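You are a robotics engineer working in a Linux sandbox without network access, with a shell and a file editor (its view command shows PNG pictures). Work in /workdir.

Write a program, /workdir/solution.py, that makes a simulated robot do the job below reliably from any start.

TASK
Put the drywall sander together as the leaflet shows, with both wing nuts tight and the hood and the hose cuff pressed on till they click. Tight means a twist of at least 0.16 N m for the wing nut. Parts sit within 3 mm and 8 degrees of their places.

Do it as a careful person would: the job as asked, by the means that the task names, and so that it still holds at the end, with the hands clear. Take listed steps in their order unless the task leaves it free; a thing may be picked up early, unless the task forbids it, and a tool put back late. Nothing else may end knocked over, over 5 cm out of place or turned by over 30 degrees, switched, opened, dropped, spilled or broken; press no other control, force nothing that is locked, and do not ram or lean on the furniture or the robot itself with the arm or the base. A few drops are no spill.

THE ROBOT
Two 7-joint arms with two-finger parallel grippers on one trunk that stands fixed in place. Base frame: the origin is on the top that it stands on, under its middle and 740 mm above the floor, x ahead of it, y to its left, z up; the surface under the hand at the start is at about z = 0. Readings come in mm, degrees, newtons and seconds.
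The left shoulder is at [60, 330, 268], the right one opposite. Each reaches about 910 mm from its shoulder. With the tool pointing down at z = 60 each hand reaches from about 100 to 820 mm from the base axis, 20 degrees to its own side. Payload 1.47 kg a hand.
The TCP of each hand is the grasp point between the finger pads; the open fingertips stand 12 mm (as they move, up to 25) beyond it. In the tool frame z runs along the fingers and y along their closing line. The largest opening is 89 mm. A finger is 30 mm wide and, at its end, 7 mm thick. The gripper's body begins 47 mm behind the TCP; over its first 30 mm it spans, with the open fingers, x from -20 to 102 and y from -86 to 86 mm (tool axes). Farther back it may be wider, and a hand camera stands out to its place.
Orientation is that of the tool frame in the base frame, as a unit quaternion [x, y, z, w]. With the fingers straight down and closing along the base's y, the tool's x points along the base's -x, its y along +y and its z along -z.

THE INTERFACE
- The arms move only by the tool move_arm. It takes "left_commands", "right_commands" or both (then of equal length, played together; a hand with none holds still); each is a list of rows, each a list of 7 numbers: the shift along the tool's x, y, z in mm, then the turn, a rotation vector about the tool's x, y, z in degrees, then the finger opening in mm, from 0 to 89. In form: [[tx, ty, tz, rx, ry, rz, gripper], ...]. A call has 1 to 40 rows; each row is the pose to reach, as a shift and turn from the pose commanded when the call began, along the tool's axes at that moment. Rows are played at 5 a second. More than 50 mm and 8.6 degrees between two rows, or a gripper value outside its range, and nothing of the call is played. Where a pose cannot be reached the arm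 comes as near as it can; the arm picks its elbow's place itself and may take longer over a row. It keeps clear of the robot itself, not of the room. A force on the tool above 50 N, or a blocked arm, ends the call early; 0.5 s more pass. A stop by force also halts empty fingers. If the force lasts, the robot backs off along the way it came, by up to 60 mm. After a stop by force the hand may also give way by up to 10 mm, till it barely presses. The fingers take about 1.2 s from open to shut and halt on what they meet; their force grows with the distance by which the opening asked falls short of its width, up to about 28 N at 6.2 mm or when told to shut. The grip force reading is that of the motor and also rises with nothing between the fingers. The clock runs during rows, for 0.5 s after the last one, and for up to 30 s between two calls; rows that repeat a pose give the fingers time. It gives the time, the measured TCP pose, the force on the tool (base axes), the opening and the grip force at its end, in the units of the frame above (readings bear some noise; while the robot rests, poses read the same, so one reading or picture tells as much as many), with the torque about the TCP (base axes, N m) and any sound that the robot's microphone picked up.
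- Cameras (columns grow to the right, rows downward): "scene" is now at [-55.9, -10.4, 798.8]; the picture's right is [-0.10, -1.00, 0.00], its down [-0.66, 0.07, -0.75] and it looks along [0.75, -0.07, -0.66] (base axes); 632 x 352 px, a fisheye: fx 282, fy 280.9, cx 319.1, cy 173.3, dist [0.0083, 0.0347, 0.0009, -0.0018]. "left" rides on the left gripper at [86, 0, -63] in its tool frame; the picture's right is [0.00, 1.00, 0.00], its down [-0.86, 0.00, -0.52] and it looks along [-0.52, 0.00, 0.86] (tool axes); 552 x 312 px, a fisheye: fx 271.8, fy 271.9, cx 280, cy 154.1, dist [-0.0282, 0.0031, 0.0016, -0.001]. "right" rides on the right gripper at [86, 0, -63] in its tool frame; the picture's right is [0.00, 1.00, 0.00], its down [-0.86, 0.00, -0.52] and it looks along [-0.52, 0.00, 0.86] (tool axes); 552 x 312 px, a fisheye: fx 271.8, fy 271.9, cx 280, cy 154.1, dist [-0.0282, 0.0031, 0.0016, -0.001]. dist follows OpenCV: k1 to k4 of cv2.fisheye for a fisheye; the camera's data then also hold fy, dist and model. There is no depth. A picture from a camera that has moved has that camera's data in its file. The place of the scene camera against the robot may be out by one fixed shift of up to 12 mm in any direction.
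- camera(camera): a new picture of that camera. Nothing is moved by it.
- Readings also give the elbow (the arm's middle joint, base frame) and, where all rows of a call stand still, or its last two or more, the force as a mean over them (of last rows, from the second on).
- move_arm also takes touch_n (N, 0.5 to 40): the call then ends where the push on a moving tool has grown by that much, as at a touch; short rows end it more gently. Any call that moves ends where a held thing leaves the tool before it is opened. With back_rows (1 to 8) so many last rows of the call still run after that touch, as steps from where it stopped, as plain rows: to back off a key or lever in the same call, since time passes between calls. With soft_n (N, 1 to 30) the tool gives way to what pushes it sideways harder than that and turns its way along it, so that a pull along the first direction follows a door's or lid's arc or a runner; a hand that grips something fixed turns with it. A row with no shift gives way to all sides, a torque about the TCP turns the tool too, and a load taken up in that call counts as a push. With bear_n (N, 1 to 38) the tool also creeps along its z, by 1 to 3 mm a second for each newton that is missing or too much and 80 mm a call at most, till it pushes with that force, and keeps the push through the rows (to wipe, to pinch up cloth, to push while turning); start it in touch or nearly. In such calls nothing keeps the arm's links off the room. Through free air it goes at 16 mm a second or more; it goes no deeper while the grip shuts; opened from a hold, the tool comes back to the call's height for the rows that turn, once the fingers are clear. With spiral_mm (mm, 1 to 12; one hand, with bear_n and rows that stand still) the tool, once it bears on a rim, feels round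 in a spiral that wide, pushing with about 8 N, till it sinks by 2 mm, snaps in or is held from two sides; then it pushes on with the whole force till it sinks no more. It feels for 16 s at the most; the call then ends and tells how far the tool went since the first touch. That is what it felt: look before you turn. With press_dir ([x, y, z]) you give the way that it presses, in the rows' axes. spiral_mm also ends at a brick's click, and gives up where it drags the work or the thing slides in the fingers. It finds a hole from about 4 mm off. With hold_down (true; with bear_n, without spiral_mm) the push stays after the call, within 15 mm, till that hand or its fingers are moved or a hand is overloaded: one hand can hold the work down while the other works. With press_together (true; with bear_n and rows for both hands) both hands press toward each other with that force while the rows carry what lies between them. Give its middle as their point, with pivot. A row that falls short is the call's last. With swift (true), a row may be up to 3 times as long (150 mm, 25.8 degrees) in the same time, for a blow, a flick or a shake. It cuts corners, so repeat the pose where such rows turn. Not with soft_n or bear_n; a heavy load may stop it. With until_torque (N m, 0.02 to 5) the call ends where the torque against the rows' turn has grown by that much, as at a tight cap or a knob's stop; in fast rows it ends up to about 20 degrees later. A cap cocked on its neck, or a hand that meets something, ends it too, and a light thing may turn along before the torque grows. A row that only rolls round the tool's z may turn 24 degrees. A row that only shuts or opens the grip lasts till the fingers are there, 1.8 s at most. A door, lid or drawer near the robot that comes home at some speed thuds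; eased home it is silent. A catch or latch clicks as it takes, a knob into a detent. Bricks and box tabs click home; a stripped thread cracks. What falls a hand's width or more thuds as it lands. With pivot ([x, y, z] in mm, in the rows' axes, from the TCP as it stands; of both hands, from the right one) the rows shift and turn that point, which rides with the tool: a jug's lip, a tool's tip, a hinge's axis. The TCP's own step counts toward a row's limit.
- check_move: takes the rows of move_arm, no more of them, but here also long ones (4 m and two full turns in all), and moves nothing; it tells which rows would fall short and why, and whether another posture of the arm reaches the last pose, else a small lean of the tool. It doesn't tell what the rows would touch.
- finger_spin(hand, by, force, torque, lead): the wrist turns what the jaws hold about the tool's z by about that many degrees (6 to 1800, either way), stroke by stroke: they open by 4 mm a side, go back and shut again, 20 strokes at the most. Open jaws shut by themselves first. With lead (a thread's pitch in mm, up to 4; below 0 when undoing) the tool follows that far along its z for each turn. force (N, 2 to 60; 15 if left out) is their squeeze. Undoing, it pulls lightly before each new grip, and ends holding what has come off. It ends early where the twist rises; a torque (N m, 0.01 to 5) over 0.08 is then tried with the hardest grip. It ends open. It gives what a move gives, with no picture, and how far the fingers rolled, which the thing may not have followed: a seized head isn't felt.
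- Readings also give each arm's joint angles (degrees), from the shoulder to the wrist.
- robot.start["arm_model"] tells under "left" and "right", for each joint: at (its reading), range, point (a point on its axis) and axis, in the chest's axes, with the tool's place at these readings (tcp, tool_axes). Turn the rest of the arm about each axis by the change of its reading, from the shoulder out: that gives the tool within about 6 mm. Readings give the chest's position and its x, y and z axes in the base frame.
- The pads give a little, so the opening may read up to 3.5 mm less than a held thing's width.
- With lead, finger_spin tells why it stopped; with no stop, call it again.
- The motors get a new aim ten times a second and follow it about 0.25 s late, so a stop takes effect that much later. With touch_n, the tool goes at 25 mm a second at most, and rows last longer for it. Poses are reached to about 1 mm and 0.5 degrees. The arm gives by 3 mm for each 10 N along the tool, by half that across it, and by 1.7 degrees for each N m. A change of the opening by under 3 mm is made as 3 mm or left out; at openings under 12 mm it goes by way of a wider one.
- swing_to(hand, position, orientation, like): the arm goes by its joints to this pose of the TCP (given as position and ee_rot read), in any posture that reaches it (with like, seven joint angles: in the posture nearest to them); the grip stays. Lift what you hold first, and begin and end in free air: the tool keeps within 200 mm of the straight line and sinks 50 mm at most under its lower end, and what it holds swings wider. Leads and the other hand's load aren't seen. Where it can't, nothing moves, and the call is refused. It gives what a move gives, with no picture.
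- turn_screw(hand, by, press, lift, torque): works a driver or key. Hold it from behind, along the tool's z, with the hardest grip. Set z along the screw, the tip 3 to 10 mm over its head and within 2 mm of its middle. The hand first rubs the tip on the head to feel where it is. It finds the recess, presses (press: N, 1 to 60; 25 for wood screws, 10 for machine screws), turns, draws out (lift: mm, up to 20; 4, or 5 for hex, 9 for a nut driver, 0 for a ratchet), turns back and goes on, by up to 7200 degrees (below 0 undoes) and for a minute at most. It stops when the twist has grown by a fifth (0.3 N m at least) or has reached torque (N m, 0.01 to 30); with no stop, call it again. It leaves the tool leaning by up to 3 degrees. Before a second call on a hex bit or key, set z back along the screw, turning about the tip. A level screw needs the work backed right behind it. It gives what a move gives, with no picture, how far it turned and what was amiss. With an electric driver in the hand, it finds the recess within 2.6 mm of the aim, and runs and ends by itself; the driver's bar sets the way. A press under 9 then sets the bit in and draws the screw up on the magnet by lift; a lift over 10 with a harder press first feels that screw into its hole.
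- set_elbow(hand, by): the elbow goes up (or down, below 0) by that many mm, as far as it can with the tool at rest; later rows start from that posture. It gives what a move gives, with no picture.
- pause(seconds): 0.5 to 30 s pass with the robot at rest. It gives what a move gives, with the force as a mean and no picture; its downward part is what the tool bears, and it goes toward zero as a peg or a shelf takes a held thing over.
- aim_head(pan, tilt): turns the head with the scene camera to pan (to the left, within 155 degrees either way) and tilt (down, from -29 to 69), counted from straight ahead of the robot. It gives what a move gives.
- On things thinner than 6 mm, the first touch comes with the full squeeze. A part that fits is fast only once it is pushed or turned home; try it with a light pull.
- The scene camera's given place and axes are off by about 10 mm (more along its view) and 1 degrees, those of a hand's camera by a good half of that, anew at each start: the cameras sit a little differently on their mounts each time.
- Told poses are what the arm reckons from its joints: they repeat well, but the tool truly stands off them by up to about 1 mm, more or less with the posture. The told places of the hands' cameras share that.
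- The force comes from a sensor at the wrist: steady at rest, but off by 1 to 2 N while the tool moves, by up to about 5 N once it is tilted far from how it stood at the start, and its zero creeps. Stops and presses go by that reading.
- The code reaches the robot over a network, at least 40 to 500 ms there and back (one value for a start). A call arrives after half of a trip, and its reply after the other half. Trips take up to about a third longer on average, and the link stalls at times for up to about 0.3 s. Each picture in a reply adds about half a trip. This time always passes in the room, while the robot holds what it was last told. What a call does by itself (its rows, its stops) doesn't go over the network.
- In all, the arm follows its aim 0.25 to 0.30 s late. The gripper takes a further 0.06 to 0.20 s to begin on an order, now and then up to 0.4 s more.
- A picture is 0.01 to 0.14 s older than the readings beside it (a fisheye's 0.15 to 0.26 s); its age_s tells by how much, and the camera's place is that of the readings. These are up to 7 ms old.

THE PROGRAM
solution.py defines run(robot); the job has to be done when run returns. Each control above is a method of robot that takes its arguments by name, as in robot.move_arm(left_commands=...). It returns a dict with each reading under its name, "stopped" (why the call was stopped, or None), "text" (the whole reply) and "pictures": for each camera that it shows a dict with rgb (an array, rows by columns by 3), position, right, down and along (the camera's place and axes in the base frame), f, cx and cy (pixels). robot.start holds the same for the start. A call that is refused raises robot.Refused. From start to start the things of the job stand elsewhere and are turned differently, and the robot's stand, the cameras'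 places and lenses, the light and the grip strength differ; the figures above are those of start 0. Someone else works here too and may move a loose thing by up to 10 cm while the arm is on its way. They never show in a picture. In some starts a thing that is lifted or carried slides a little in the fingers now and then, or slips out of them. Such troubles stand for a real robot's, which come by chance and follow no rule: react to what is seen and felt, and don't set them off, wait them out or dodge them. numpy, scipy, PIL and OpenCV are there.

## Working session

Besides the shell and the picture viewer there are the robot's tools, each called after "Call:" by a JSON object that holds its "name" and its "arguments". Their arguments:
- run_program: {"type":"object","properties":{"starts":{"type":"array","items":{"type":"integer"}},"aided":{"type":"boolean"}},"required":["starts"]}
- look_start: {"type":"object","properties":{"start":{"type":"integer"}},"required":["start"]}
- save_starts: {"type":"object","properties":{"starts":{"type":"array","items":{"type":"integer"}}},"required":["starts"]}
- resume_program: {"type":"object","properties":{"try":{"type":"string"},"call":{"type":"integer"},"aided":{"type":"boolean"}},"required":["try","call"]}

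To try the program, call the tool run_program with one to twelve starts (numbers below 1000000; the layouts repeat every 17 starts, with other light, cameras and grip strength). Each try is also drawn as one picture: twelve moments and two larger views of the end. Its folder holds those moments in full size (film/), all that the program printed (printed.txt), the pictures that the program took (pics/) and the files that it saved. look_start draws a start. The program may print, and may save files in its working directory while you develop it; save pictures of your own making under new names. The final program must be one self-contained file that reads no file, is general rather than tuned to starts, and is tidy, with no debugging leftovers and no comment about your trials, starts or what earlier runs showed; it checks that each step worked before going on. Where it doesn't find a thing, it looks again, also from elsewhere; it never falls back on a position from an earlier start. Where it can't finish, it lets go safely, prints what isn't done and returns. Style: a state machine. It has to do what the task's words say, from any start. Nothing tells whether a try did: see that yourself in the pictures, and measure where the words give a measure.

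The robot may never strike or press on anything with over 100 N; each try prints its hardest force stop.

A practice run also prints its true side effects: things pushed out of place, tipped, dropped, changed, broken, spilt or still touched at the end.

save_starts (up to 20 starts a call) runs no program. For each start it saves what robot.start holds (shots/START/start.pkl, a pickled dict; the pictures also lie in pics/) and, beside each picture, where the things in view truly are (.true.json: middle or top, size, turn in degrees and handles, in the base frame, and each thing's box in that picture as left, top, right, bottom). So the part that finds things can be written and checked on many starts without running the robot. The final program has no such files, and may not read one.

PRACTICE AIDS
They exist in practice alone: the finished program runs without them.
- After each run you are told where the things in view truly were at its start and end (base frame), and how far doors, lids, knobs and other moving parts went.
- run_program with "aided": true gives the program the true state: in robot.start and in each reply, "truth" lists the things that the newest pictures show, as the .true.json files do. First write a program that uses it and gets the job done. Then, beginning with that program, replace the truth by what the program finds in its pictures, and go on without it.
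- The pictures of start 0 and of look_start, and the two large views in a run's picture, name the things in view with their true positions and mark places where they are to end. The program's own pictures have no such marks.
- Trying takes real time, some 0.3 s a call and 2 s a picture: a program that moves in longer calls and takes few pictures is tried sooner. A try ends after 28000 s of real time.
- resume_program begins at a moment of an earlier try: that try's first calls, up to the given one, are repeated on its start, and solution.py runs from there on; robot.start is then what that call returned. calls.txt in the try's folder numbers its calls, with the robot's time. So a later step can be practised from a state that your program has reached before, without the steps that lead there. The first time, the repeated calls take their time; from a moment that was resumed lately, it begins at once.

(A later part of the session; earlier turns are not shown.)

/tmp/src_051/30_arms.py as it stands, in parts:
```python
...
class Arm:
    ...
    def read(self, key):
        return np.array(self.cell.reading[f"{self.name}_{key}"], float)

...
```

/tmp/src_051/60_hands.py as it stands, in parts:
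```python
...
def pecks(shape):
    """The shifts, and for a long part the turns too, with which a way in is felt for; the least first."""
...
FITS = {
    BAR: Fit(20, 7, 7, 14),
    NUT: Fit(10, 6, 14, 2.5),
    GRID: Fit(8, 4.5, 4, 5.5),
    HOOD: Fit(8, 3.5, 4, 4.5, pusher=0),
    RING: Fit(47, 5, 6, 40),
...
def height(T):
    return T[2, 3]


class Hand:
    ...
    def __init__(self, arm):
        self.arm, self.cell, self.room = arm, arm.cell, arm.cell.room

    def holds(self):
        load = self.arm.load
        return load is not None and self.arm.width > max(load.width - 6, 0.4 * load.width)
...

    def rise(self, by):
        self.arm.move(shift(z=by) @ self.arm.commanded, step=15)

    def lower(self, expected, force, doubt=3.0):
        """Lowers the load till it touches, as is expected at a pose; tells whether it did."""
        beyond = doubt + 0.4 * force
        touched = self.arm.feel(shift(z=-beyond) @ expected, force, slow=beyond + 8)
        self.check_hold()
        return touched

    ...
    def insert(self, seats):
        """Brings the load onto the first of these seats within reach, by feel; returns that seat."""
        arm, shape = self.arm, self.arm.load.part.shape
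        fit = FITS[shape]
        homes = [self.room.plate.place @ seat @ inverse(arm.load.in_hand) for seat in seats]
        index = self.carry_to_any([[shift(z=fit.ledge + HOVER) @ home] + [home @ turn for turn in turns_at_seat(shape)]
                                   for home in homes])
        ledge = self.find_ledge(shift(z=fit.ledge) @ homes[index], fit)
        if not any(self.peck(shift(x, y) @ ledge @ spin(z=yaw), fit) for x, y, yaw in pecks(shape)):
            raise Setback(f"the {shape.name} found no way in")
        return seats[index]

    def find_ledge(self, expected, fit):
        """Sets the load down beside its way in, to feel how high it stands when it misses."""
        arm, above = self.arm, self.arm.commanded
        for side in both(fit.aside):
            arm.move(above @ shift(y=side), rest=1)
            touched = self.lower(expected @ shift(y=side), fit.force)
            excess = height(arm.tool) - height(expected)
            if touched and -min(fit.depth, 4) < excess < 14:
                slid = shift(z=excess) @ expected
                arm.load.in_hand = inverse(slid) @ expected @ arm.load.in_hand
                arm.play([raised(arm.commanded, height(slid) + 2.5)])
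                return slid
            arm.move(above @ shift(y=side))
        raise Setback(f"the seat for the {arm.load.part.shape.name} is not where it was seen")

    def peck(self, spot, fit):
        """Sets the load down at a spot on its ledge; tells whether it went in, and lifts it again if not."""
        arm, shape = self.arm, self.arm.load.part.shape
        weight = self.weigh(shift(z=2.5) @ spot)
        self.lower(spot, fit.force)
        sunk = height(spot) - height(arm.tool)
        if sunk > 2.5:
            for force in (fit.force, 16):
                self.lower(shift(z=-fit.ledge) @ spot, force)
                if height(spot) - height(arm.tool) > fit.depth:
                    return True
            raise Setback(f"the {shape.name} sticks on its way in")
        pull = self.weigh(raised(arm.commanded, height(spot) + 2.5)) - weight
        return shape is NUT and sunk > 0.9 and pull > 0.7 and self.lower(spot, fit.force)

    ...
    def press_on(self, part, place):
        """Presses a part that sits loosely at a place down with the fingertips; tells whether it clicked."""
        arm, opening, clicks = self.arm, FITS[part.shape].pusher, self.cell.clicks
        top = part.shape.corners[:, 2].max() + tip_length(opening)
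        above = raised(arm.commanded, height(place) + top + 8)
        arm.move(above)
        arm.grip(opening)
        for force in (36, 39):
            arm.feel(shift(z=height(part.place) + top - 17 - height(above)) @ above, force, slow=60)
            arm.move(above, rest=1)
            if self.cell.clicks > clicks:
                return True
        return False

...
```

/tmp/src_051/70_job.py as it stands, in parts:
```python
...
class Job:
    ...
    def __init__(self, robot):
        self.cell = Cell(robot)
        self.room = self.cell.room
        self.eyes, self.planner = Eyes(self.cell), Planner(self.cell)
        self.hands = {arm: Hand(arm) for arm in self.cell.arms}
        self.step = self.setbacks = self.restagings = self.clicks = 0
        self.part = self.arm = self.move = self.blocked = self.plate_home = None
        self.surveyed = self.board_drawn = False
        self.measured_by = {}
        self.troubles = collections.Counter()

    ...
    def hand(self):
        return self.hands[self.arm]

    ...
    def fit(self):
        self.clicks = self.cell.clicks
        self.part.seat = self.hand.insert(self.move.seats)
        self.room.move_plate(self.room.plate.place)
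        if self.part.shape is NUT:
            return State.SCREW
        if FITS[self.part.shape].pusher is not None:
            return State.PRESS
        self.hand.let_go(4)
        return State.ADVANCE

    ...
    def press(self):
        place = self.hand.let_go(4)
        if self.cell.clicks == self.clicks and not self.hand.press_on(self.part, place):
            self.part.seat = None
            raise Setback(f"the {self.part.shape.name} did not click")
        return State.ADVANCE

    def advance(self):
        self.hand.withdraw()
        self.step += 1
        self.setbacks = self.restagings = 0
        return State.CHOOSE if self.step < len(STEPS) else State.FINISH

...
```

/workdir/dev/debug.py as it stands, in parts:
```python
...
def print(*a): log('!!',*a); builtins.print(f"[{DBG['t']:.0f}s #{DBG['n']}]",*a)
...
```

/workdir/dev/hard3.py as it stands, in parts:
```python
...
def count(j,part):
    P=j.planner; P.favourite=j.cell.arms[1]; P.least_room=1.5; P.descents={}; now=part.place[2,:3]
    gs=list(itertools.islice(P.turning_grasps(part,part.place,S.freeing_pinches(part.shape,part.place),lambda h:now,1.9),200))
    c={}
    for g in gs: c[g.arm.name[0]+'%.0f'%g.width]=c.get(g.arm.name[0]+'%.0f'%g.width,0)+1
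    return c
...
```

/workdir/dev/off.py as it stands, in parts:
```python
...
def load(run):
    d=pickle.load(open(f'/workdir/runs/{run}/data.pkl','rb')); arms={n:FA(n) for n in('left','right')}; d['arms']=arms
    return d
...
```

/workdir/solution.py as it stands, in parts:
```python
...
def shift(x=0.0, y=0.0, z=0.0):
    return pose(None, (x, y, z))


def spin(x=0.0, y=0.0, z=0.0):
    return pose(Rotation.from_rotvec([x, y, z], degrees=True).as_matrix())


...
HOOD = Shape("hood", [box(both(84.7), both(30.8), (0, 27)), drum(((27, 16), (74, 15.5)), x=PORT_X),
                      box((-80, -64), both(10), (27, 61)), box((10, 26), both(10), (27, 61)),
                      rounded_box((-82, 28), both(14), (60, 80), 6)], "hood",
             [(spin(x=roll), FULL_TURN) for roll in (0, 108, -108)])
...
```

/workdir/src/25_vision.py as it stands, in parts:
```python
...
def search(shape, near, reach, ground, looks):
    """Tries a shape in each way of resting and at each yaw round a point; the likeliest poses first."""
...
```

View /workdir/runs/053_start123/film.png

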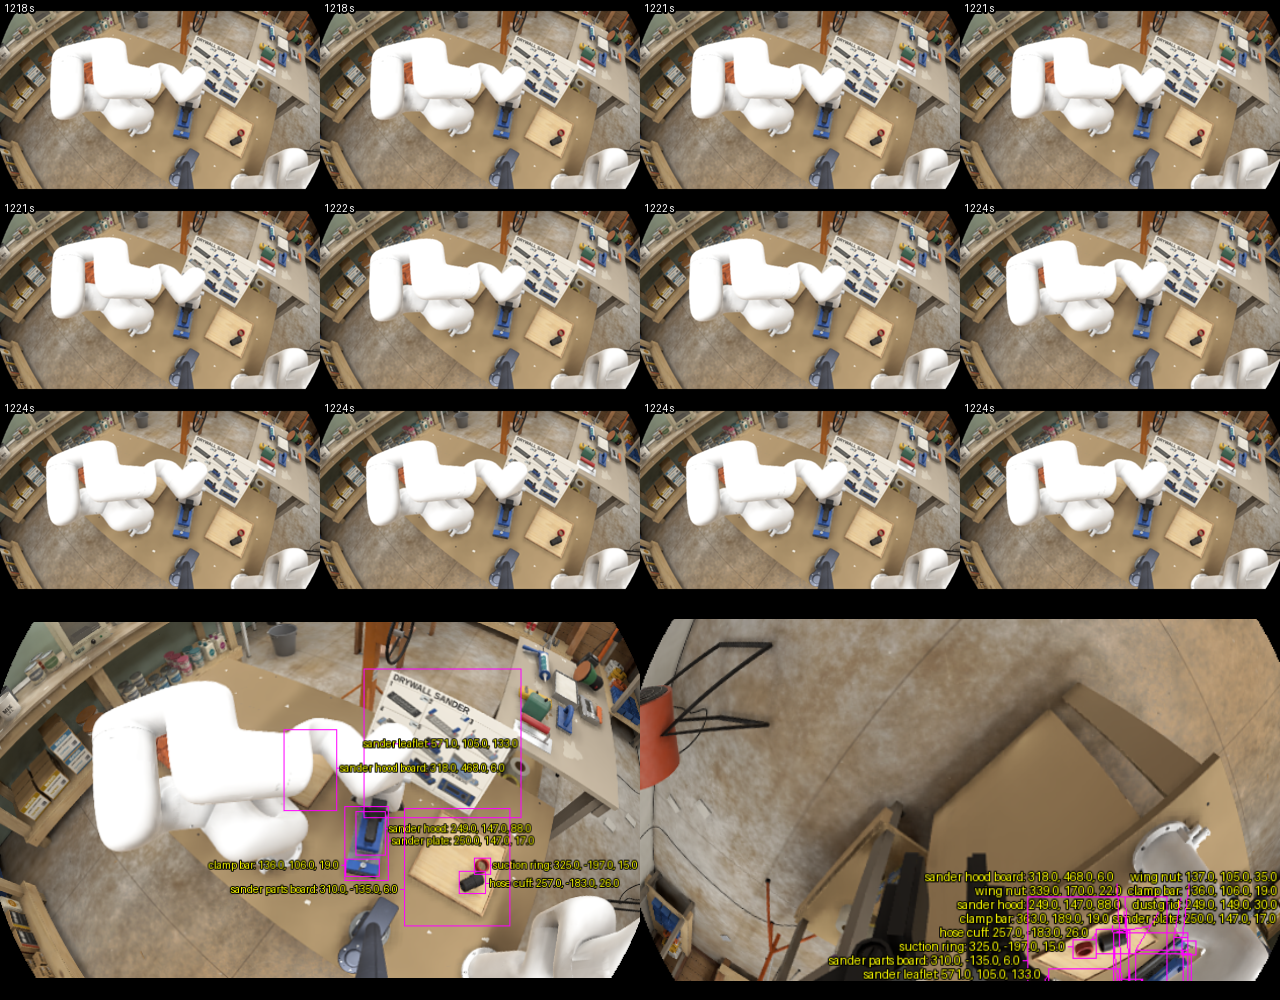

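```bash
cd /workdir; grep -h "SOUND" runs/*/log.txt | sed 's/.*SOUND//' | sort | uniq -c | sort -rn | head; echo; grep -H "sticks\|did not click" runs/*/printed.txt | cut -c1-120 | head -20; python3 - <<'E'
import glob,re,collections
ctx=collections.Counter()
rows=[]
for f in sorted(glob.glob('runs/0[34]*/log.txt')):
    L=open(f).read().splitlines(); part=None; st=None; cur=None
    for l in L:
        m=re.search(r'measured \w (.+?) \[',l)
        if m: part=m.group(1)
        m=re.search(r'\] (PICK|FIT|SCREW|PRESS|RESTAGE|MAKE_ROOM|RECOVER)$',l)
        if m:
            st=m.group(1)
            if st=='FIT' and part=='hood': cur=[f[5:17]]; rows.append(cur)
        if 'SOUND' in l and('click' in l or 'snap' in l):
            ctx[(part,st)]+=1
            if part=='hood' and cur: cur.append('click@'+st)
        if part=='hood' and cur and st in('FIT','PRESS'):
            m=re.search(r'(ledge .*|inserted.*|pressed.*)',l)
            if m: cur.append(m.group(1))
print(ctx)
for r in rows[-70:]: print(*r,sep=' | ')
E
```

```text
     61  heard: snap
      5  heard: thud

runs/040_start0/printed.txt:[149s #98] fit: the clamp bar sticks on its way in
runs/047_start18/printed.txt:[1888s #954] fit: the suction ring sticks on its way in
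runs/048_start17/printed.txt:[1343s #860] fit: the suction ring sticks on its way in
runs/048_start29/printed.txt:[340s #215] fit: the clamp bar sticks on its way in
runs/051_start123/printed.txt:fit: the hood sticks on its way in
runs/051_start123/printed.txt:fit: the hood sticks on its way in
Counter({('hood', 'PRESS'): 31, ('hose cuff', 'PRESS'): 30})
041_start0/l | ledge +2.1 | inserted, depth 8.4 | click@PRESS | pressed True stood -0.4 over
041_start12/ | ledge +2.0 | inserted, depth 8.7 | click@PRESS | pressed True stood -0.7 over
041_start9/l | ledge +2.2 | inserted, depth 8.6 | click@PRESS | pressed True stood -0.6 over
045_start1/l | ledge +2.0 | inserted, depth 8.2 | click@PRESS | pressed True stood -0.2 over
045_start11/ | ledge +2.0 | inserted, depth 8.3 | click@PRESS | pressed True stood -0.3 over
045_start4/l | ledge +4.7 | inserted, depth 7.0 | click@PRESS | pressed True stood 1.0 over
045_start5/l | ledge +2.1 | inserted, depth 8.6 | click@PRESS | pressed True stood -0.6 over
045_start6/l | ledge +1.9 | inserted, depth 8.0 | click@PRESS | pressed True stood 0.0 over
046_start10/ | ledge +2.0 | inserted, depth 4.9 | click@PRESS | pressed True stood 3.1 over
046_start14/ | ledge +2.2 | inserted, depth 8.5 | click@PRESS | pressed True stood -0.5 over
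046_start2/l | ledge +2.0 | inserted, depth 8.5 | click@PRESS | pressed True stood -0.5 over
046_start3/l | ledge +1.4 | inserted, depth 9.5 | click@PRESS | pressed True stood -1.5 over
046_start7/l | ledge +2.4 | inserted, depth 8.2 | click@PRESS | pressed True stood -0.2 over
047_start13/ | ledge +1.9 | inserted, depth 8.6 | click@PRESS | pressed True stood -0.6 over
047_start15/ | ledge +1.5 | inserted, depth 8.0 | click@PRESS | pressed True stood -0.0 over
047_start18/ | ledge -1.0
047_start18/ | ledge +0.1 | inserted, depth 6.7 | click@PRESS | pressed True stood 1.3 over
047_start19/ | ledge +2.3 | inserted, depth 8.3 | click@PRESS | pressed True stood -0.3 over
047_start20/ | ledge +2.0 | inserted, depth 9.4 | click@PRESS | pressed True stood -1.4 over
047_start24/ | ledge +2.1 | inserted, depth 8.4 | click@PRESS | pressed True stood -0.4 over
047_start27/ | ledge -0.4 | inserted, depth 5.9 | click@PRESS | pressed True stood 2.1 over
047_start30/ | ledge +3.3 | inserted, depth 9.2 | click@PRESS | pressed True stood -1.2 over
047_start32/ | ledge +2.5 | inserted, depth 8.7 | click@PRESS | pressed True stood -0.7 over
047_start7/l | ledge +1.0 | inserted, depth 6.6 | click@PRESS | pressed True stood 1.4 over
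048_start16/ | ledge +2.4 | inserted, depth 8.7 | click@PRESS | pressed True stood -0.7 over
048_start17/ | ledge -0.4
048_start17/ | ledge +2.1 | inserted, depth 8.5 | click@PRESS | pressed True stood -0.5 over
048_start26/ | ledge +2.8 | inserted, depth 9.2 | click@PRESS | pressed True stood -1.2 over
048_start29/ | ledge +1.0 | inserted, depth 8.9 | click@PRESS | pressed True stood -0.9 over
048_start31/
048_start31/
048_start31/
048_start31/ | ledge +2.4 | inserted, depth 8.6 | click@PRESS | pressed True stood -0.6 over
048_start41/ | ledge +1.8 | inserted, depth 8.1 | click@PRESS | pressed True stood -0.1 over
048_start49/ | ledge -0.2 | inserted, depth 5.8 | click@PRESS | pressed True stood 2.2 over
048_start8/l | ledge +1.2 | inserted, depth 5.6 | click@PRESS | pressed True stood 2.4 over
```

```bash
cd /workdir; cat dev/ed.py; cat dev/build.py; cat > dev/e60.py <<'E'
import re
def sub(f,a,b):
    s=open(f).read(); assert s.count(a)==1,(s.count(a),a); open(f,'w').write(s.replace(a,b))
H,J='src/60_hands.py','src/70_job.py'
sub(H,'''        self.arm, self.cell, self.room = arm, arm.cell, arm.cell.room

''','''        self.arm, self.cell, self.room = arm, arm.cell, arm.cell.room
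        self.clicks_before = 0

''')
sub(H,'''    def rise(self, by):
''','''    def has_clicked(self):
        """Whether the part has clicked home since it was brought to its seat; it must not be lifted then."""
        return self.cell.clicks > self.clicks_before

    def rise(self, by):
''')
sub(H,'''        ledge = self.find_ledge(shift(z=fit.ledge) @ homes[index], fit)
        if not any(self.peck(shift(x, y) @ ledge @ spin(z=yaw), fit) for x, y, yaw in pecks(shape)):
''','''        self.clicks_before = self.cell.clicks
        ledge = self.find_ledge(shift(z=fit.ledge) @ homes[index], fit)
        spots = [shift(x, y) @ ledge @ spin(z=yaw) for x, y, yaw in pecks(shape)]
        if not any(self.has_clicked() or self.peck(spot, fit) for spot in spots):
''')
sub(H,'''            touched = self.lower(expected @ shift(y=side), fit.force)
''','''            touched = self.lower(expected @ shift(y=side), fit.force)
            if self.has_clicked():
                return expected
''')
sub(H,'''        self.lower(spot, fit.force)
        sunk = height(spot) - height(arm.tool)
''','''        self.lower(spot, fit.force)
        if self.has_clicked():
            return True
        sunk = height(spot) - height(arm.tool)
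''')
sub(H,'''                if height(spot) - height(arm.tool) > fit.depth:
''','''                if self.has_clicked() or height(spot) - height(arm.tool) > fit.depth:
''')
sub(H,'''        arm, opening, clicks = self.arm, FITS[part.shape].pusher, self.cell.clicks
''','''        arm, opening = self.arm, FITS[part.shape].pusher
''')
sub(H,'''            if self.cell.clicks > clicks:
''','''            if self.has_clicked():
''')
sub(J,'''self.restagings = self.clicks = 0''','''self.restagings = 0''')
sub(J,'''        self.clicks = self.cell.clicks
''','')
sub(J,'''        if self.cell.clicks == self.clicks and not self.hand.press_on(self.part, place):
''','''        if not (self.hand.has_clicked() or self.hand.press_on(self.part, place)):
''')
E
python3 dev/e60.py && python3 dev/build.py && diff dev/solution_051.py solution.py; cp solution.py dev/solution_054.py
python3 - <<'E'
import pickle
st=pickle.load(open('runs/048_start8/data.pkl','rb'))['start']
import json
open('/tmp/hoodtest.py','w').write(open('dev/debug.py').read()+f'''
STEPS=(HOOD,)
FITS[HOOD].depth=12
MAXSB=1
_run=run
def run(robot):
    if 'arm_model' not in robot.start: robot.start['arm_model']={json.dumps(st['arm_model'],default=lambda a:a.tolist())}; print('model embedded')
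    _run(robot)
''')
E
python3 dev/build.py /tmp/hoodtest.py; tail -12 solution.py | cut -c1-200; head -3 runs/051_start123/calls.txt
```

```text
def sub(f,a,b):
    f='/workdir/src/'+f; t=open(f).read(); assert t.count(a)==1,(f,a,t.count(a)); open(f,'w').write(t.replace(a,b))
def between(f,a,b,new):
    """replace from a up to (not including) b; b None = end"""
    f='/workdir/src/'+f; t=open(f).read(); assert t.count(a)==1,(f,a,t.count(a)); i=t.index(a); j=len(t) if b is None else t.index(b,i+1)
    open(f,'w').write(t[:i]+new+t[j:])
import sys,glob
src=''.join(open(f).read() for f in sorted(glob.glob('/workdir/src/*.py')))
open('/workdir/solution.py','w').write(src+''.join('\n\n'+open(f).read() for f in sys.argv[1:]))
2110a2111
>         self.clicks_before = 0
2119a2121,2124
>     def has_clicked(self):
>         """Whether the part has clicked home since it was brought to its seat; it must not be lifted then."""
>         return self.cell.clicks > self.clicks_before
> 
2245a2251
>         self.clicks_before = self.cell.clicks
2247c2253,2254
<         if not any(self.peck(shift(x, y) @ ledge @ spin(z=yaw), fit) for x, y, yaw in pecks(shape)):
---
>         spots = [shift(x, y) @ ledge @ spin(z=yaw) for x, y, yaw in pecks(shape)]
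>         if not any(self.has_clicked() or self.peck(spot, fit) for spot in spots):
2256a2264,2265
>             if self.has_clicked():
>                 return expected
2270a2280,2281
>         if self.has_clicked():
>             return True
2275c2286
<                 if height(spot) - height(arm.tool) > fit.depth:
---
>                 if self.has_clicked() or height(spot) - height(arm.tool) > fit.depth:
2288c2299
<         arm, opening, clicks = self.arm, FITS[part.shape].pusher, self.cell.clicks
---
>         arm, opening = self.arm, FITS[part.shape].pusher
2296c2307
<             if self.cell.clicks > clicks:
---
>             if self.has_clicked():
2384c2395
<         self.step = self.setbacks = self.restagings = self.clicks = 0
---
>         self.step = self.setbacks = self.restagings = 0
2509d2519
<         self.clicks = self.cell.clicks
2529c2539
<         if self.cell.clicks == self.clicks and not self.hand.press_on(self.part, place):
---
>         if not (self.hand.has_clicked() or self.hand.press_on(self.part, place)):
    try: j.run()
    finally:
        pickle.dump(dict(pics=DBG['pics'],plans=DBG['plans'],room=roomdump(c.room),mounts={a.name:a.mount for a in c.arms},start={k:v for k,v in robot.start.items() if k!='pictures'}),open('data.pkl',
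        print('cpu %.0f'%time.process_time(),'swings',DBG['swings'],*DBG['sum'])

STEPS=(HOOD,)
FITS[HOOD].depth=12
MAXSB=1
_run=run
def run(robot):
    if 'arm_model' not in robot.start: robot.start['arm_model']={"left": {"at": [33.97, -31.48, -16.96, 129.48, -8.88, 80.97, -159.25], "range": [[-175.0, 175.0], [-116.0, 118.0], [-175.0, 175.0], [-3
    _run(robot)
1 1.4 s move_arm
2 1.6 s check_move
3 5.1 s move_arm
```

Call:
{"name": "resume_program", "arguments": {"try": "051_start123", "call": 1, "aided": true}}

```text
start 123: the program ran to its end; ended at 188 s after 117 calls; force stops 0; side effects: none; picture: runs/054_start123/film.png
truly, at the start (base frame, mm): sander plate middle [253.0, 145.0, 17.0], turned -160.0 degrees; clamp bar middle [315.0, -75.0, 11.0], turned -85.0 degrees; dust grid middle [258.0, 465.0, 17.0], turned -87.0 degrees; clamp bar middle [389.0, -80.0, 11.0], turned -180.0 degrees; suction ring middle [325.0, -197.0, 15.0], turned -131.0 degrees; wing nut middle [156.0, -150.0, 8.0], turned -52.0 degrees; sander hood middle [363.0, 471.0, 46.0], turned -87.0 degrees; wing nut middle [228.0, -94.0, 13.0], turned 27.0 degrees; hose cuff middle [257.0, -183.0, 26.0], turned 42.0 degrees; sander leaflet middle [571.0, 105.0, 133.0], turned -92.0 degrees; sander hood board middle [318.0, 468.0, 6.0], turned -87.0 degrees; sander parts board middle [310.0, -135.0, 6.0], turned -90.0 degrees; finishing trowel middle [820.0, -200.0, 174.0], turned -90.0 degrees
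truly, at the end (base frame, mm): sander plate middle [252.0, 144.0, 17.0], turned -160.0 degrees; clamp bar middle [315.0, -75.0, 11.0], turned -85.0 degrees; dust grid middle [258.0, 465.0, 17.0], turned -87.0 degrees; clamp bar middle [389.0, -80.0, 11.0], turned -180.0 degrees; suction ring middle [325.0, -197.0, 15.0], turned -131.0 degrees; wing nut middle [156.0, -150.0, 8.0], turned -52.0 degrees; sander hood middle [252.0, 144.0, 54.0], turned 20.0 degrees; wing nut middle [228.0, -94.0, 13.0], turned 27.0 degrees; hose cuff middle [257.0, -183.0, 26.0], turned 42.0 degrees; orange crew t-shirt middle [142.0, 893.0, 44.0], its own corners (two of the hem, then the upper outer ends) [[48.0, 885.0, 3.0], [152.0, 912.0, 2.0], [61.0, 764.0, 12.0], [73.0, 952.0, 1.0]], the middle of its top edge [252.0, 861.0, 4.0], 12% lying open
[181s #112] the sander is assembled
[188s #116] cpu 17 swings 13 snap hood:2
```

```bash
cd /workdir; cp dev/solution_051.py solution.py; d=$(ls -d runs/054*); tail -40 $d/log.txt | cut -c1-200
```

```text
[70s c5 #52] mount left [-13.8  -0.5   9.1] [0.21, -0.5, 0.01] 9
[73s c5 #54]    REFUSED swing_to it found no way there; nothing moved [-26. -79.  25. 167.  25.  91.  85.]
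[106s c7 #74] mount right [ 5.5  8.4 -2.2] [0.48, 0.38, -0.04] 9
[106s c14 #74] surveyed; missing [] boards 2
[106s c14 #74] plan l seats 2 w 28/44 lean 0 tool [-5.   0.  82.8] room 2.5 0s
[140s c16 #88] measured l hood [362.8 469.9  46.2] yaw -87.0 tilt 0 err [-0.2 -1.1  0.2] true yaw -87.0 tilt 0 match 0.95
[140s c16 #88] plan l seats 2 w 28/44 lean 0 tool [-5.   0.  82.8] room 2.5 0s
[140s c16 #88] PICK
[148s c16 #94] plate l plate [251.9 144.4  17. ] yaw 19.7 tilt 0 err [-1.1 -0.6  0. ] true yaw -160.0 tilt 0 match 0.60
[150s c16 #95]     grip 44 -> 43.5 z 207.3 207.3 F [0.3 0.  0. ]
[153s c16 #98]   confirm 0.94 [ 0.2 -0.7 -0.1]
[157s c16 #99]     feel [361.8 475.   89.2] - goal [362.4 475.   89. ] F [0.2 0.1 0.2]
[159s c16 #100]     grip 18 -> 27.9 z 89.2 89.5 F [-0.2  0.1  1.5]
[160s c16 #101]   take width 27.9
[160s c16 #101] FIT
[170s c17 #105]     lower [246.5 146.1 107.2] touch exp z 105.3 F 4 w 27.9
[170s c17 #106]   ledge +1.9
[174s c17 #108]     lower [247.1 142.9 103. ] - exp z 107.2 F 4 w 27.9
[176s c17 #109]     lower [247.3 142.7  98.4] touch exp z 99.2 F 4 w 27.9
[178s c17 #110]    SOUND heard: snap
[178s c17 #110]     lower [246.7 142.7  97.6] touch exp z 99.2 F 16 w 27.9
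[178s c17 #110]   inserted, depth 9.6
[178s c17 #110] PRESS
[181s c17 #112] !! the sander is assembled
[188s c17 #116] !! cpu 17 swings 13 snap hood:2
```

```bash
cd /workdir; python3 dev/build.py && cmp solution.py dev/solution_054.py && python3 -m py_compile solution.py && (python3 -m pyflakes solution.py 2>/dev/null; true); grep -n "open(\|pickle\|truth\|DBG" solution.py; awk 'length>120' solution.py | wc -l; wc -l solution.py
```

```text
0
2582 solution.py
```

Call:
{"name": "run_program", "arguments": {"starts": [124,125,126,127,128,129,130,131,132,140]}}

```text
start 124: the program ran to its end; ended at 1582 s after 724 calls; force stops 0; side effects: none; picture: runs/055_start124/film.png
truly, at the start (base frame, mm): sander plate middle [385.0, 167.0, 17.0], turned -58.0 degrees; clamp bar middle [408.0, -75.0, 11.0], turned -90.0 degrees; dust grid middle [309.0, 523.0, 17.0], turned -58.0 degrees; clamp bar middle [415.0, -191.0, 11.0], turned -83.0 degrees; suction ring middle [271.0, -242.0, 15.0], turned -7.0 degrees; wing nut middle [220.0, -142.0, 8.0], turned 45.0 degrees; sander hood middle [412.0, 510.0, 46.0], turned -85.0 degrees; wing nut middle [211.0, -211.0, 8.0], turned -112.0 degrees; hose cuff middle [354.0, -238.0, 26.0], turned 89.0 degrees; sander hood board middle [367.0, 506.0, 6.0], turned -85.0 degrees; sander leaflet middle [618.0, 161.0, 133.0], turned -92.0 degrees; sander parts board middle [363.0, -145.0, 6.0], turned -90.0 degrees
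truly, at the end (base frame, mm): sander plate middle [384.0, 169.0, 17.0], turned -58.0 degrees; clamp bar middle [320.0, 271.0, 19.0], turned -58.0 degrees; clamp bar middle [447.0, 67.0, 19.0], turned -58.0 degrees; suction ring middle [415.0, 118.0, 51.0], turned 27.0 degrees; sander hood middle [384.0, 169.0, 54.0], turned -58.0 degrees; wing nut middle [448.0, 67.0, 34.0], turned 156.0 degrees; hose cuff middle [416.0, 118.0, 92.0], turned -93.0 degrees; orange crew t-shirt middle [192.0, 893.0, 44.0], its own corners (two of the hem, then the upper outer ends) [[98.0, 885.0, 3.0], [203.0, 912.0, 2.0], [112.0, 764.0, 12.0], [124.0, 952.0, 1.0]], the middle of its top edge [302.0, 861.0, 4.0], 12% lying open
pick: the fingers did not close rightly on the wing nut
the sander is assembled

start 125: the program ran to its end; ended at 1475 s after 802 calls; force stops 0; side effects: none; picture: runs/055_start125/film.png
truly, at the start (base frame, mm): sander plate middle [255.0, -156.0, 17.0], turned 126.0 degrees; clamp bar middle [344.0, -405.0, 11.0], turned -92.0 degrees; dust grid middle [254.0, 179.0, 17.0], turned -96.0 degrees; clamp bar middle [358.0, -478.0, 11.0], turned -97.0 degrees; suction ring middle [359.0, -554.0, 15.0], turned -97.0 degrees; wing nut middle [186.0, -438.0, 7.0], turned 87.0 degrees; sander hood middle [358.0, 167.0, 46.0], turned -96.0 degrees; wing nut middle [239.0, -432.0, 14.0], turned 168.0 degrees; hose cuff middle [276.0, -546.0, 26.0], turned -68.0 degrees; sander leaflet middle [566.0, 7.0, 133.0], turned -91.0 degrees; sander hood board middle [314.0, 172.0, 6.0], turned -96.0 degrees
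truly, at the end (base frame, mm): sander plate middle [254.0, -158.0, 17.0], turned 127.0 degrees; clamp bar middle [327.0, -252.0, 19.0], turned -53.0 degrees; dust grid middle [254.0, -157.0, 25.0], turned -52.0 degrees; clamp bar middle [180.0, -62.0, 19.0], turned -52.0 degrees; suction ring middle [218.0, -109.0, 51.0], turned 31.0 degrees; wing nut middle [181.0, -62.0, 34.0], turned -47.0 degrees; sander hood middle [254.0, -158.0, 54.0], turned 127.0 degrees; wing nut middle [327.0, -253.0, 34.0], turned 17.0 degrees; hose cuff middle [218.0, -110.0, 92.0], turned -28.0 degrees; orange crew t-shirt middle [142.0, 593.0, 44.0], its own corners (two of the hem, then the upper outer ends) [[48.0, 585.0, 3.0], [153.0, 612.0, 2.0], [61.0, 464.0, 12.0], [73.0, 652.0, 1.0]], the middle of its top edge [252.0, 561.0, 4.0], 12% lying open; sander parts board middle [314.0, -473.0, 6.0], turned -97.0 degrees
pick: the wing nut has been moved
pick: the wing nut has been moved
pick: the wing nut has been moved
the sander is assembled

start 126: the program ran to its end; ended at 1897 s after 1053 calls; force stops 0; side effects: none; picture: runs/055_start126/film.png
truly, at the start (base frame, mm): sander plate middle [222.0, -103.0, 17.0], turned -89.0 degrees; clamp bar middle [226.0, -338.0, 11.0], turned -104.0 degrees; dust grid middle [200.0, 225.0, 17.0], turned -90.0 degrees; clamp bar middle [298.0, -399.0, 11.0], turned -83.0 degrees; suction ring middle [317.0, -472.0, 15.0], turned -83.0 degrees; wing nut middle [130.0, -469.0, 9.0], turned -174.0 degrees; sander hood middle [305.0, 225.0, 46.0], turned -90.0 degrees; wing nut middle [194.0, -422.0, 14.0], turned -140.0 degrees; hose cuff middle [212.0, -485.0, 36.0], turned -83.0 degrees; sander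 leaflet middle [515.0, -96.0, 133.0], turned -89.0 degrees; sander hood board middle [260.0, 225.0, 6.0], turned -90.0 degrees; sander parts board middle [254.0, -404.0, 6.0], turned -83.0 degrees
truly, at the end (base frame, mm): sander plate middle [224.0, -103.0, 17.0], turned -87.0 degrees; clamp bar middle [218.0, 17.0, 19.0], turned -87.0 degrees; dust grid middle [224.0, -103.0, 25.0], turned -87.0 degrees; clamp bar middle [229.0, -224.0, 19.0], turned 92.0 degrees; suction ring middle [221.0, -43.0, 51.0], turned 65.0 degrees; wing nut middle [229.0, -224.0, 34.0], turned -94.0 degrees; sander hood middle [224.0, -103.0, 54.0], turned 93.0 degrees; wing nut middle [218.0, 17.0, 34.0], turned 140.0 degrees; hose cuff middle [221.0, -44.0, 92.0], turned 64.0 degrees; orange crew t-shirt middle [92.0, 643.0, 44.0], its own corners (two of the hem, then the upper outer ends) [[-2.0, 635.0, 3.0], [102.0, 662.0, 2.0], [11.0, 514.0, 12.0], [23.0, 702.0, 1.0]], the middle of its top edge [202.0, 611.0, 4.0], 12% lying open
pick: the clamp bar has been moved
fit: the left arm did not arrive: stopped in row 10 (left hand): the held thing left the tool; the commanded pose is now the measured one
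pick: the wing nut lies askew in the fingers
pick: the wing nut slipped out of the fingers
pick: the wing nut slipped out of the fingers
the sander is assembled

start 127: the program ran to its end; ended at 1526 s after 923 calls; force stops 0; side effects: none; picture: runs/055_start127/film.png
truly, at the start (base frame, mm): sander plate middle [233.0, 83.0, 17.0], turned -166.0 degrees; clamp bar middle [298.0, -176.0, 11.0], turned -84.0 degrees; dust grid middle [206.0, 340.0, 17.0], turned -88.0 degrees; clamp bar middle [306.0, -245.0, 11.0], turned -84.0 degrees; suction ring middle [358.0, -296.0, 15.0], turned -163.0 degrees; wing nut middle [203.0, -213.0, 14.0], turned -67.0 degrees; sander hood middle [322.0, 373.0, 32.0], turned 85.0 degrees; wing nut middle [187.0, -282.0, 14.0], turned -72.0 degrees; hose cuff middle [266.0, -314.0, 26.0], turned 101.0 degrees; sander hood board middle [266.0, 342.0, 6.0], turned -88.0 degrees; sander leaflet middle [515.0, 48.0, 133.0], turned -91.0 degrees; sander parts board middle [261.0, -250.0, 6.0], turned -84.0 degrees
truly, at the end (base frame, mm): sander plate middle [235.0, 121.0, 17.0], turned 175.0 degrees; clamp bar middle [355.0, 110.0, 19.0], turned -5.0 degrees; dust grid middle [235.0, 120.0, 25.0], turned 175.0 degrees; clamp bar middle [116.0, 132.0, 19.0], turned -5.0 degrees; suction ring middle [295.0, 115.0, 51.0], turned -139.0 degrees; wing nut middle [355.0, 110.0, 34.0], turned 145.0 degrees; sander hood middle [235.0, 121.0, 54.0], turned -5.0 degrees; wing nut middle [115.0, 132.0, 34.0], turned 108.0 degrees; hose cuff middle [295.0, 115.0, 92.0], turned 121.0 degrees; orange crew t-shirt middle [92.0, 793.0, 44.0], its own corners (two of the hem, then the upper outer ends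) [[-2.0, 785.0, 3.0], [103.0, 812.0, 2.0], [12.0, 664.0, 12.0], [23.0, 852.0, 1.0]], the middle of its top edge [202.0, 761.0, 4.0], 12% lying open
restage: the right arm did not arrive: stopped in row 28 (right hand): the held thing left the tool; the commanded pose is now the measured one
restage: the right arm did not arrive: stopped in row 26 (right hand): the held thing left the tool; the commanded pose is now the measured one
pick: the dust grid has been moved
restage: the right arm did not arrive: stopped in row 20 (right hand): the held thing left the tool; the commanded pose is now the measured one
the sander is assembled

start 128: the program ran to its end; ended at 1527 s after 808 calls; force stops 0; side effects: none; picture: runs/055_start128/film.png
truly, at the start (base frame, mm): sander plate middle [260.0, 82.0, 17.0], turned -110.0 degrees; clamp bar middle [416.0, -144.0, 11.0], turned -89.0 degrees; dust grid middle [311.0, 469.0, 17.0], turned -87.0 degrees; clamp bar middle [417.0, -214.0, 11.0], turned -89.0 degrees; suction ring middle [408.0, -294.0, 15.0], turned 116.0 degrees; wing nut middle [329.0, -166.0, 14.0], turned 180.0 degrees; sander hood middle [448.0, 487.0, 32.0], turned 91.0 degrees; wing nut middle [206.0, -144.0, 8.0], turned -82.0 degrees; hose cuff middle [324.0, -291.0, 36.0], turned -89.0 degrees; sander hood board middle [371.0, 472.0, 6.0], turned -87.0 degrees; sander leaflet middle [621.0, 91.0, 133.0], turned -89.0 degrees; sander parts board middle [372.0, -215.0, 6.0], turned -89.0 degrees
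truly, at the end (base frame, mm): sander plate middle [257.0, 84.0, 17.0], turned -111.0 degrees; clamp bar middle [216.0, -29.0, 19.0], turned 69.0 degrees; dust grid middle [257.0, 84.0, 25.0], turned -111.0 degrees; clamp bar middle [300.0, 196.0, 19.0], turned 69.0 degrees; suction ring middle [237.0, 28.0, 51.0], turned 102.0 degrees; wing nut middle [300.0, 197.0, 34.0], turned 75.0 degrees; sander hood middle [257.0, 84.0, 54.0], turned -110.0 degrees; wing nut middle [215.0, -29.0, 34.0], turned 122.0 degrees; hose cuff middle [236.0, 28.0, 92.0], turned -155.0 degrees; orange crew t-shirt middle [192.0, 843.0, 44.0], its own corners (two of the hem, then the upper outer ends) [[98.0, 835.0, 3.0], [202.0, 862.0, 2.0], [111.0, 714.0, 12.0], [123.0, 902.0, 1.0]], the middle of its top edge [302.0, 811.0, 4.0], 12% lying open
pick: the hood has been moved
pick: the hose cuff slipped out of the fingers
the sander is assembled

start 129: the program ran to its end; ended at 1638 s after 833 calls; force stops 0; side effects: none; picture: runs/055_start129/film.png
truly, at the start (base frame, mm): sander plate middle [277.0, 172.0, 17.0], turned -142.0 degrees; clamp bar middle [341.0, -40.0, 11.0], turned 81.0 degrees; dust grid middle [261.0, 511.0, 17.0], turned -87.0 degrees; clamp bar middle [296.0, -133.0, 11.0], turned -123.0 degrees; suction ring middle [328.0, -215.0, 15.0], turned 25.0 degrees; wing nut middle [178.0, -205.0, 9.0], turned 156.0 degrees; sander hood middle [366.0, 516.0, 46.0], turned -87.0 degrees; wing nut middle [166.0, -133.0, 8.0], turned 133.0 degrees; hose cuff middle [260.0, -210.0, 36.0], turned -90.0 degrees; sander leaflet middle [583.0, 134.0, 133.0], turned -90.0 degrees; sander hood board middle [321.0, 514.0, 6.0], turned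 -87.0 degrees; sander parts board middle [310.0, -135.0, 6.0], turned -90.0 degrees; finishing trowel middle [820.0, -200.0, 174.0], turned -90.0 degrees
truly, at the end (base frame, mm): sander plate middle [274.0, 171.0, 17.0], turned -141.0 degrees; clamp bar middle [181.0, 95.0, 19.0], turned -141.0 degrees; clamp bar middle [368.0, 247.0, 19.0], turned 39.0 degrees; sander hood middle [274.0, 171.0, 54.0], turned 39.0 degrees; hose cuff middle [321.0, 208.0, 92.0], turned 63.0 degrees; orange crew t-shirt middle [142.0, 893.0, 44.0], its own corners (two of the hem, then the upper outer ends) [[48.0, 885.0, 3.0], [152.0, 912.0, 2.0], [61.0, 764.0, 12.0], [73.0, 952.0, 1.0]], the middle of its top edge [252.0, 861.0, 4.0], 12% lying open; sander hood board middle [321.0, 514.0, 6.0], turned -87.0 degrees
pick: the wing nut has been moved
pick: no clear way for the left arm
pick: no clear way for the left arm
the sander is assembled

start 130: the program ran to its end; ended at 1542 s after 889 calls; force stops 0; side effects: none; picture: runs/055_start130/film.png
truly, at the start (base frame, mm): sander plate middle [261.0, 135.0, 17.0], turned -108.0 degrees; clamp bar middle [235.0, -103.0, 11.0], turned 88.0 degrees; dust grid middle [200.0, 468.0, 17.0], turned -92.0 degrees; clamp bar middle [276.0, -193.0, 11.0], turned 107.0 degrees; suction ring middle [284.0, -258.0, 15.0], turned 98.0 degrees; wing nut middle [150.0, -132.0, 13.0], turned 30.0 degrees; sander hood middle [305.0, 465.0, 46.0], turned -92.0 degrees; wing nut middle [199.0, -195.0, 13.0], turned 120.0 degrees; hose cuff middle [152.0, -260.0, 25.0], turned -163.0 degrees; sander leaflet middle [508.0, 193.0, 133.0], turned -90.0 degrees; finishing trowel middle [770.0, -200.0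, 174.0], turned -90.0 degrees; sander hood board middle [260.0, 466.0, 6.0], turned -92.0 degrees; laser switch middle [897.0, -196.0, 229.0], turned to -0.0 degrees (shut 0.0, open 52.0); laser level middle [900.0, -181.0, 180.0], turned -10.0 degrees; sander parts board middle [243.0, -164.0, 6.0], turned -86.0 degrees
truly, at the end (base frame, mm): sander plate middle [259.0, 137.0, 17.0], turned -109.0 degrees; clamp bar middle [298.0, 251.0, 19.0], turned 71.0 degrees; clamp bar middle [220.0, 23.0, 19.0], turned 71.0 degrees; suction ring middle [239.0, 80.0, 51.0], turned 40.0 degrees; sander hood middle [259.0, 137.0, 54.0], turned -109.0 degrees; wing nut middle [220.0, 23.0, 34.0], turned -63.0 degrees; hose cuff middle [239.0, 80.0, 92.0], turned -25.0 degrees; orange crew t-shirt middle [92.0, 893.0, 44.0], its own corners (two of the hem, then the upper outer ends) [[-2.0, 885.0, 3.0], [102.0, 912.0, 2.0], [11.0, 764.0, 12.0], [23.0, 952.0, 1.0]], the middle of its top edge [202.0, 861.0, 4.0], 12% lying open; sander hood board middle [260.0, 466.0, 6.0], turned -92.0 degrees
truly, parts that move: laser switch turns from 0 (shut) to 52 (open) degrees: -0 at the start, -0 to -0 on the way, -0 at the end
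pick: the clamp bar has been moved
the sander is assembled

start 131: the program ran to its end; ended at 1423 s after 802 calls; force stops 0; side effects: none; picture: runs/055_start131/film.png
truly, at the start (base frame, mm): sander plate middle [295.0, 55.0, 17.0], turned -26.0 degrees; clamp bar middle [430.0, -395.0, 11.0], turned 167.0 degrees; dust grid middle [300.0, 351.0, 17.0], turned -87.0 degrees; clamp bar middle [393.0, -318.0, 11.0], turned -101.0 degrees; suction ring middle [368.0, -399.0, 15.0], turned 65.0 degrees; wing nut middle [311.0, -316.0, 13.0], turned -130.0 degrees; sander hood middle [369.0, 332.0, 32.0], turned -87.0 degrees; wing nut middle [282.0, -258.0, 13.0], turned -26.0 degrees; hose cuff middle [252.0, -372.0, 26.0], turned -137.0 degrees; sander hood board middle [366.0, 355.0, 6.0], turned -86.0 degrees; sander parts board middle [349.0, -309.0, 6.0], turned -101.0 degrees; sander leaflet middle [623.0, -36.0, 133.0], turned -90.0 degrees
truly, at the end (base frame, mm): sander plate middle [300.0, 52.0, 17.0], turned -26.0 degrees; clamp bar middle [409.0, -2.0, 19.0], turned -26.0 degrees; clamp bar middle [191.0, 104.0, 19.0], turned -24.0 degrees; suction ring middle [354.0, 26.0, 51.0], turned -39.0 degrees; wing nut middle [408.0, -1.0, 34.0], turned 64.0 degrees; sander hood middle [300.0, 52.0, 54.0], turned -26.0 degrees; wing nut middle [192.0, 104.0, 34.0], turned 143.0 degrees; hose cuff middle [354.0, 25.0, 92.0], turned 161.0 degrees; orange crew t-shirt middle [192.0, 743.0, 44.0], its own corners (two of the hem, then the upper outer ends) [[98.0, 735.0, 3.0], [203.0, 762.0, 2.0], [111.0, 614.0, 12.0], [123.0, 802.0, 1.0]], the middle of its top edge [302.0, 711.0, 4.0], 12% lying open
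pick: the fingers did not close rightly on the clamp bar
the sander is assembled

start 132: the program ran to its end; ended at 1465 s after 709 calls; force stops 0; side effects: none; picture: runs/055_start132/film.png
truly, at the start (base frame, mm): sander plate middle [278.0, 184.0, 17.0], turned 123.0 degrees; clamp bar middle [310.0, -60.0, 11.0], turned -87.0 degrees; dust grid middle [211.0, 478.0, 17.0], turned -87.0 degrees; clamp bar middle [314.0, -130.0, 11.0], turned -87.0 degrees; suction ring middle [292.0, -206.0, 15.0], turned -122.0 degrees; wing nut middle [108.0, -136.0, 8.0], turned 35.0 degrees; sander hood middle [316.0, 484.0, 46.0], turned -87.0 degrees; wing nut middle [171.0, -205.0, 13.0], turned 17.0 degrees; hose cuff middle [214.0, -216.0, 26.0], turned -164.0 degrees; sander leaflet middle [528.0, 140.0, 133.0], turned -91.0 degrees; sander hood board middle [271.0, 481.0, 6.0], turned -87.0 degrees; sander parts board middle [269.0, -133.0, 6.0], turned -87.0 degrees; finishing trowel middle [770.0, -200.0, 174.0], turned -90.0 degrees
truly, at the end (base frame, mm): sander plate middle [303.0, 168.0, 17.0], turned 113.0 degrees; clamp bar middle [256.0, 278.0, 19.0], turned -68.0 degrees; clamp bar middle [349.0, 56.0, 19.0], turned -67.0 degrees; suction ring middle [326.0, 112.0, 51.0], turned -171.0 degrees; wing nut middle [350.0, 56.0, 34.0], turned 168.0 degrees; sander hood middle [303.0, 168.0, 54.0], turned -67.0 degrees; hose cuff middle [326.0, 112.0, 92.0], turned 24.0 degrees; orange crew t-shirt middle [92.0, 893.0, 44.0], its own corners (two of the hem, then the upper outer ends) [[-2.0, 885.0, 3.0], [103.0, 912.0, 2.0], [12.0, 764.0, 12.0], [24.0, 952.0, 1.0]], the middle of its top edge [202.0, 861.0, 4.0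], 12% lying open; sander hood board middle [271.0, 481.0, 6.0], turned -87.0 degrees
the sander is assembled

start 140: the program ran to its end; ended at 1442 s after 755 calls; force stops 0; side effects: none; picture: runs/055_start140/film.png
truly, at the start (base frame, mm): sander plate middle [253.0, 145.0, 17.0], turned -160.0 degrees; clamp bar middle [315.0, -75.0, 11.0], turned -85.0 degrees; dust grid middle [259.0, 465.0, 17.0], turned -87.0 degrees; clamp bar middle [389.0, -80.0, 11.0], turned -180.0 degrees; suction ring middle [325.0, -197.0, 15.0], turned -132.0 degrees; wing nut middle [156.0, -150.0, 8.0], turned -52.0 degrees; sander hood middle [363.0, 471.0, 46.0], turned -87.0 degrees; wing nut middle [228.0, -94.0, 13.0], turned 27.0 degrees; hose cuff middle [257.0, -183.0, 26.0], turned 42.0 degrees; sander leaflet middle [571.0, 105.0, 133.0], turned -92.0 degrees; sander hood board middle [319.0, 468.0, 6.0], turned -87.0 degrees; sander parts board middle [310.0, -135.0, 6.0], turned -90.0 degrees; finishing trowel middle [820.0, -200.0, 174.0], turned -90.0 degrees
truly, at the end (base frame, mm): sander plate middle [255.0, 146.0, 17.0], turned -161.0 degrees; clamp bar middle [368.0, 187.0, 19.0], turned -161.0 degrees; dust grid middle [255.0, 147.0, 25.0], turned 19.0 degrees; clamp bar middle [142.0, 106.0, 19.0], turned -160.0 degrees; wing nut middle [368.0, 186.0, 34.0], turned 9.0 degrees; sander hood middle [255.0, 146.0, 54.0], turned 19.0 degrees; wing nut middle [141.0, 106.0, 34.0], turned 86.0 degrees; hose cuff middle [311.0, 166.0, 92.0], turned 113.0 degrees; orange crew t-shirt middle [142.0, 893.0, 44.0], its own corners (two of the hem, then the upper outer ends) [[48.0, 885.0, 3.0], [153.0, 912.0, 2.0], [62.0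, 764.0, 12.0], [74.0, 952.0, 1.0]], the middle of its top edge [252.0, 861.0, 4.0], 12% lying open
pick: the fingers did not close rightly on the hose cuff
the sander is assembled
```

```bash
cd /workdir; cmp solution.py dev/solution_054.py && cmp solution.py runs/055_start124/solution.py && echo "solution.py = batch 055"; cd dev; python3 - <<'E'
s=open('chk.py').read()
if "'055'" not in s:
    s=s.replace("END={","END={'055':{124:(384,169,-58),125:(254,-158,127),126:(224,-103,-87),127:(235,121,175),128:(257,84,-111),129:(274,171,-141),130:(259,137,-109),131:(300,52,-26),132:(303,168,113),140:(255,146,-161)},")
    open('chk.py','w').write(s)
E
python3 chk.py 055 124 125 126 127 128 && cp ../pics/a.png ../pics/chk5.png; python3 chk.py 055 129 130 131 132 140 && cp ../pics/a.png ../pics/chk6.png; ls ../runs/055_start124/film
```

```text
solution.py = batch 055
00_0s.png
01_52s.png
02_86s.png
03_163s.png
04_235s.png
05_373s.png
06_521s.png
07_797s.png
08_934s.png
09_1152s.png
10_1351s.png
11_1582s.png
```

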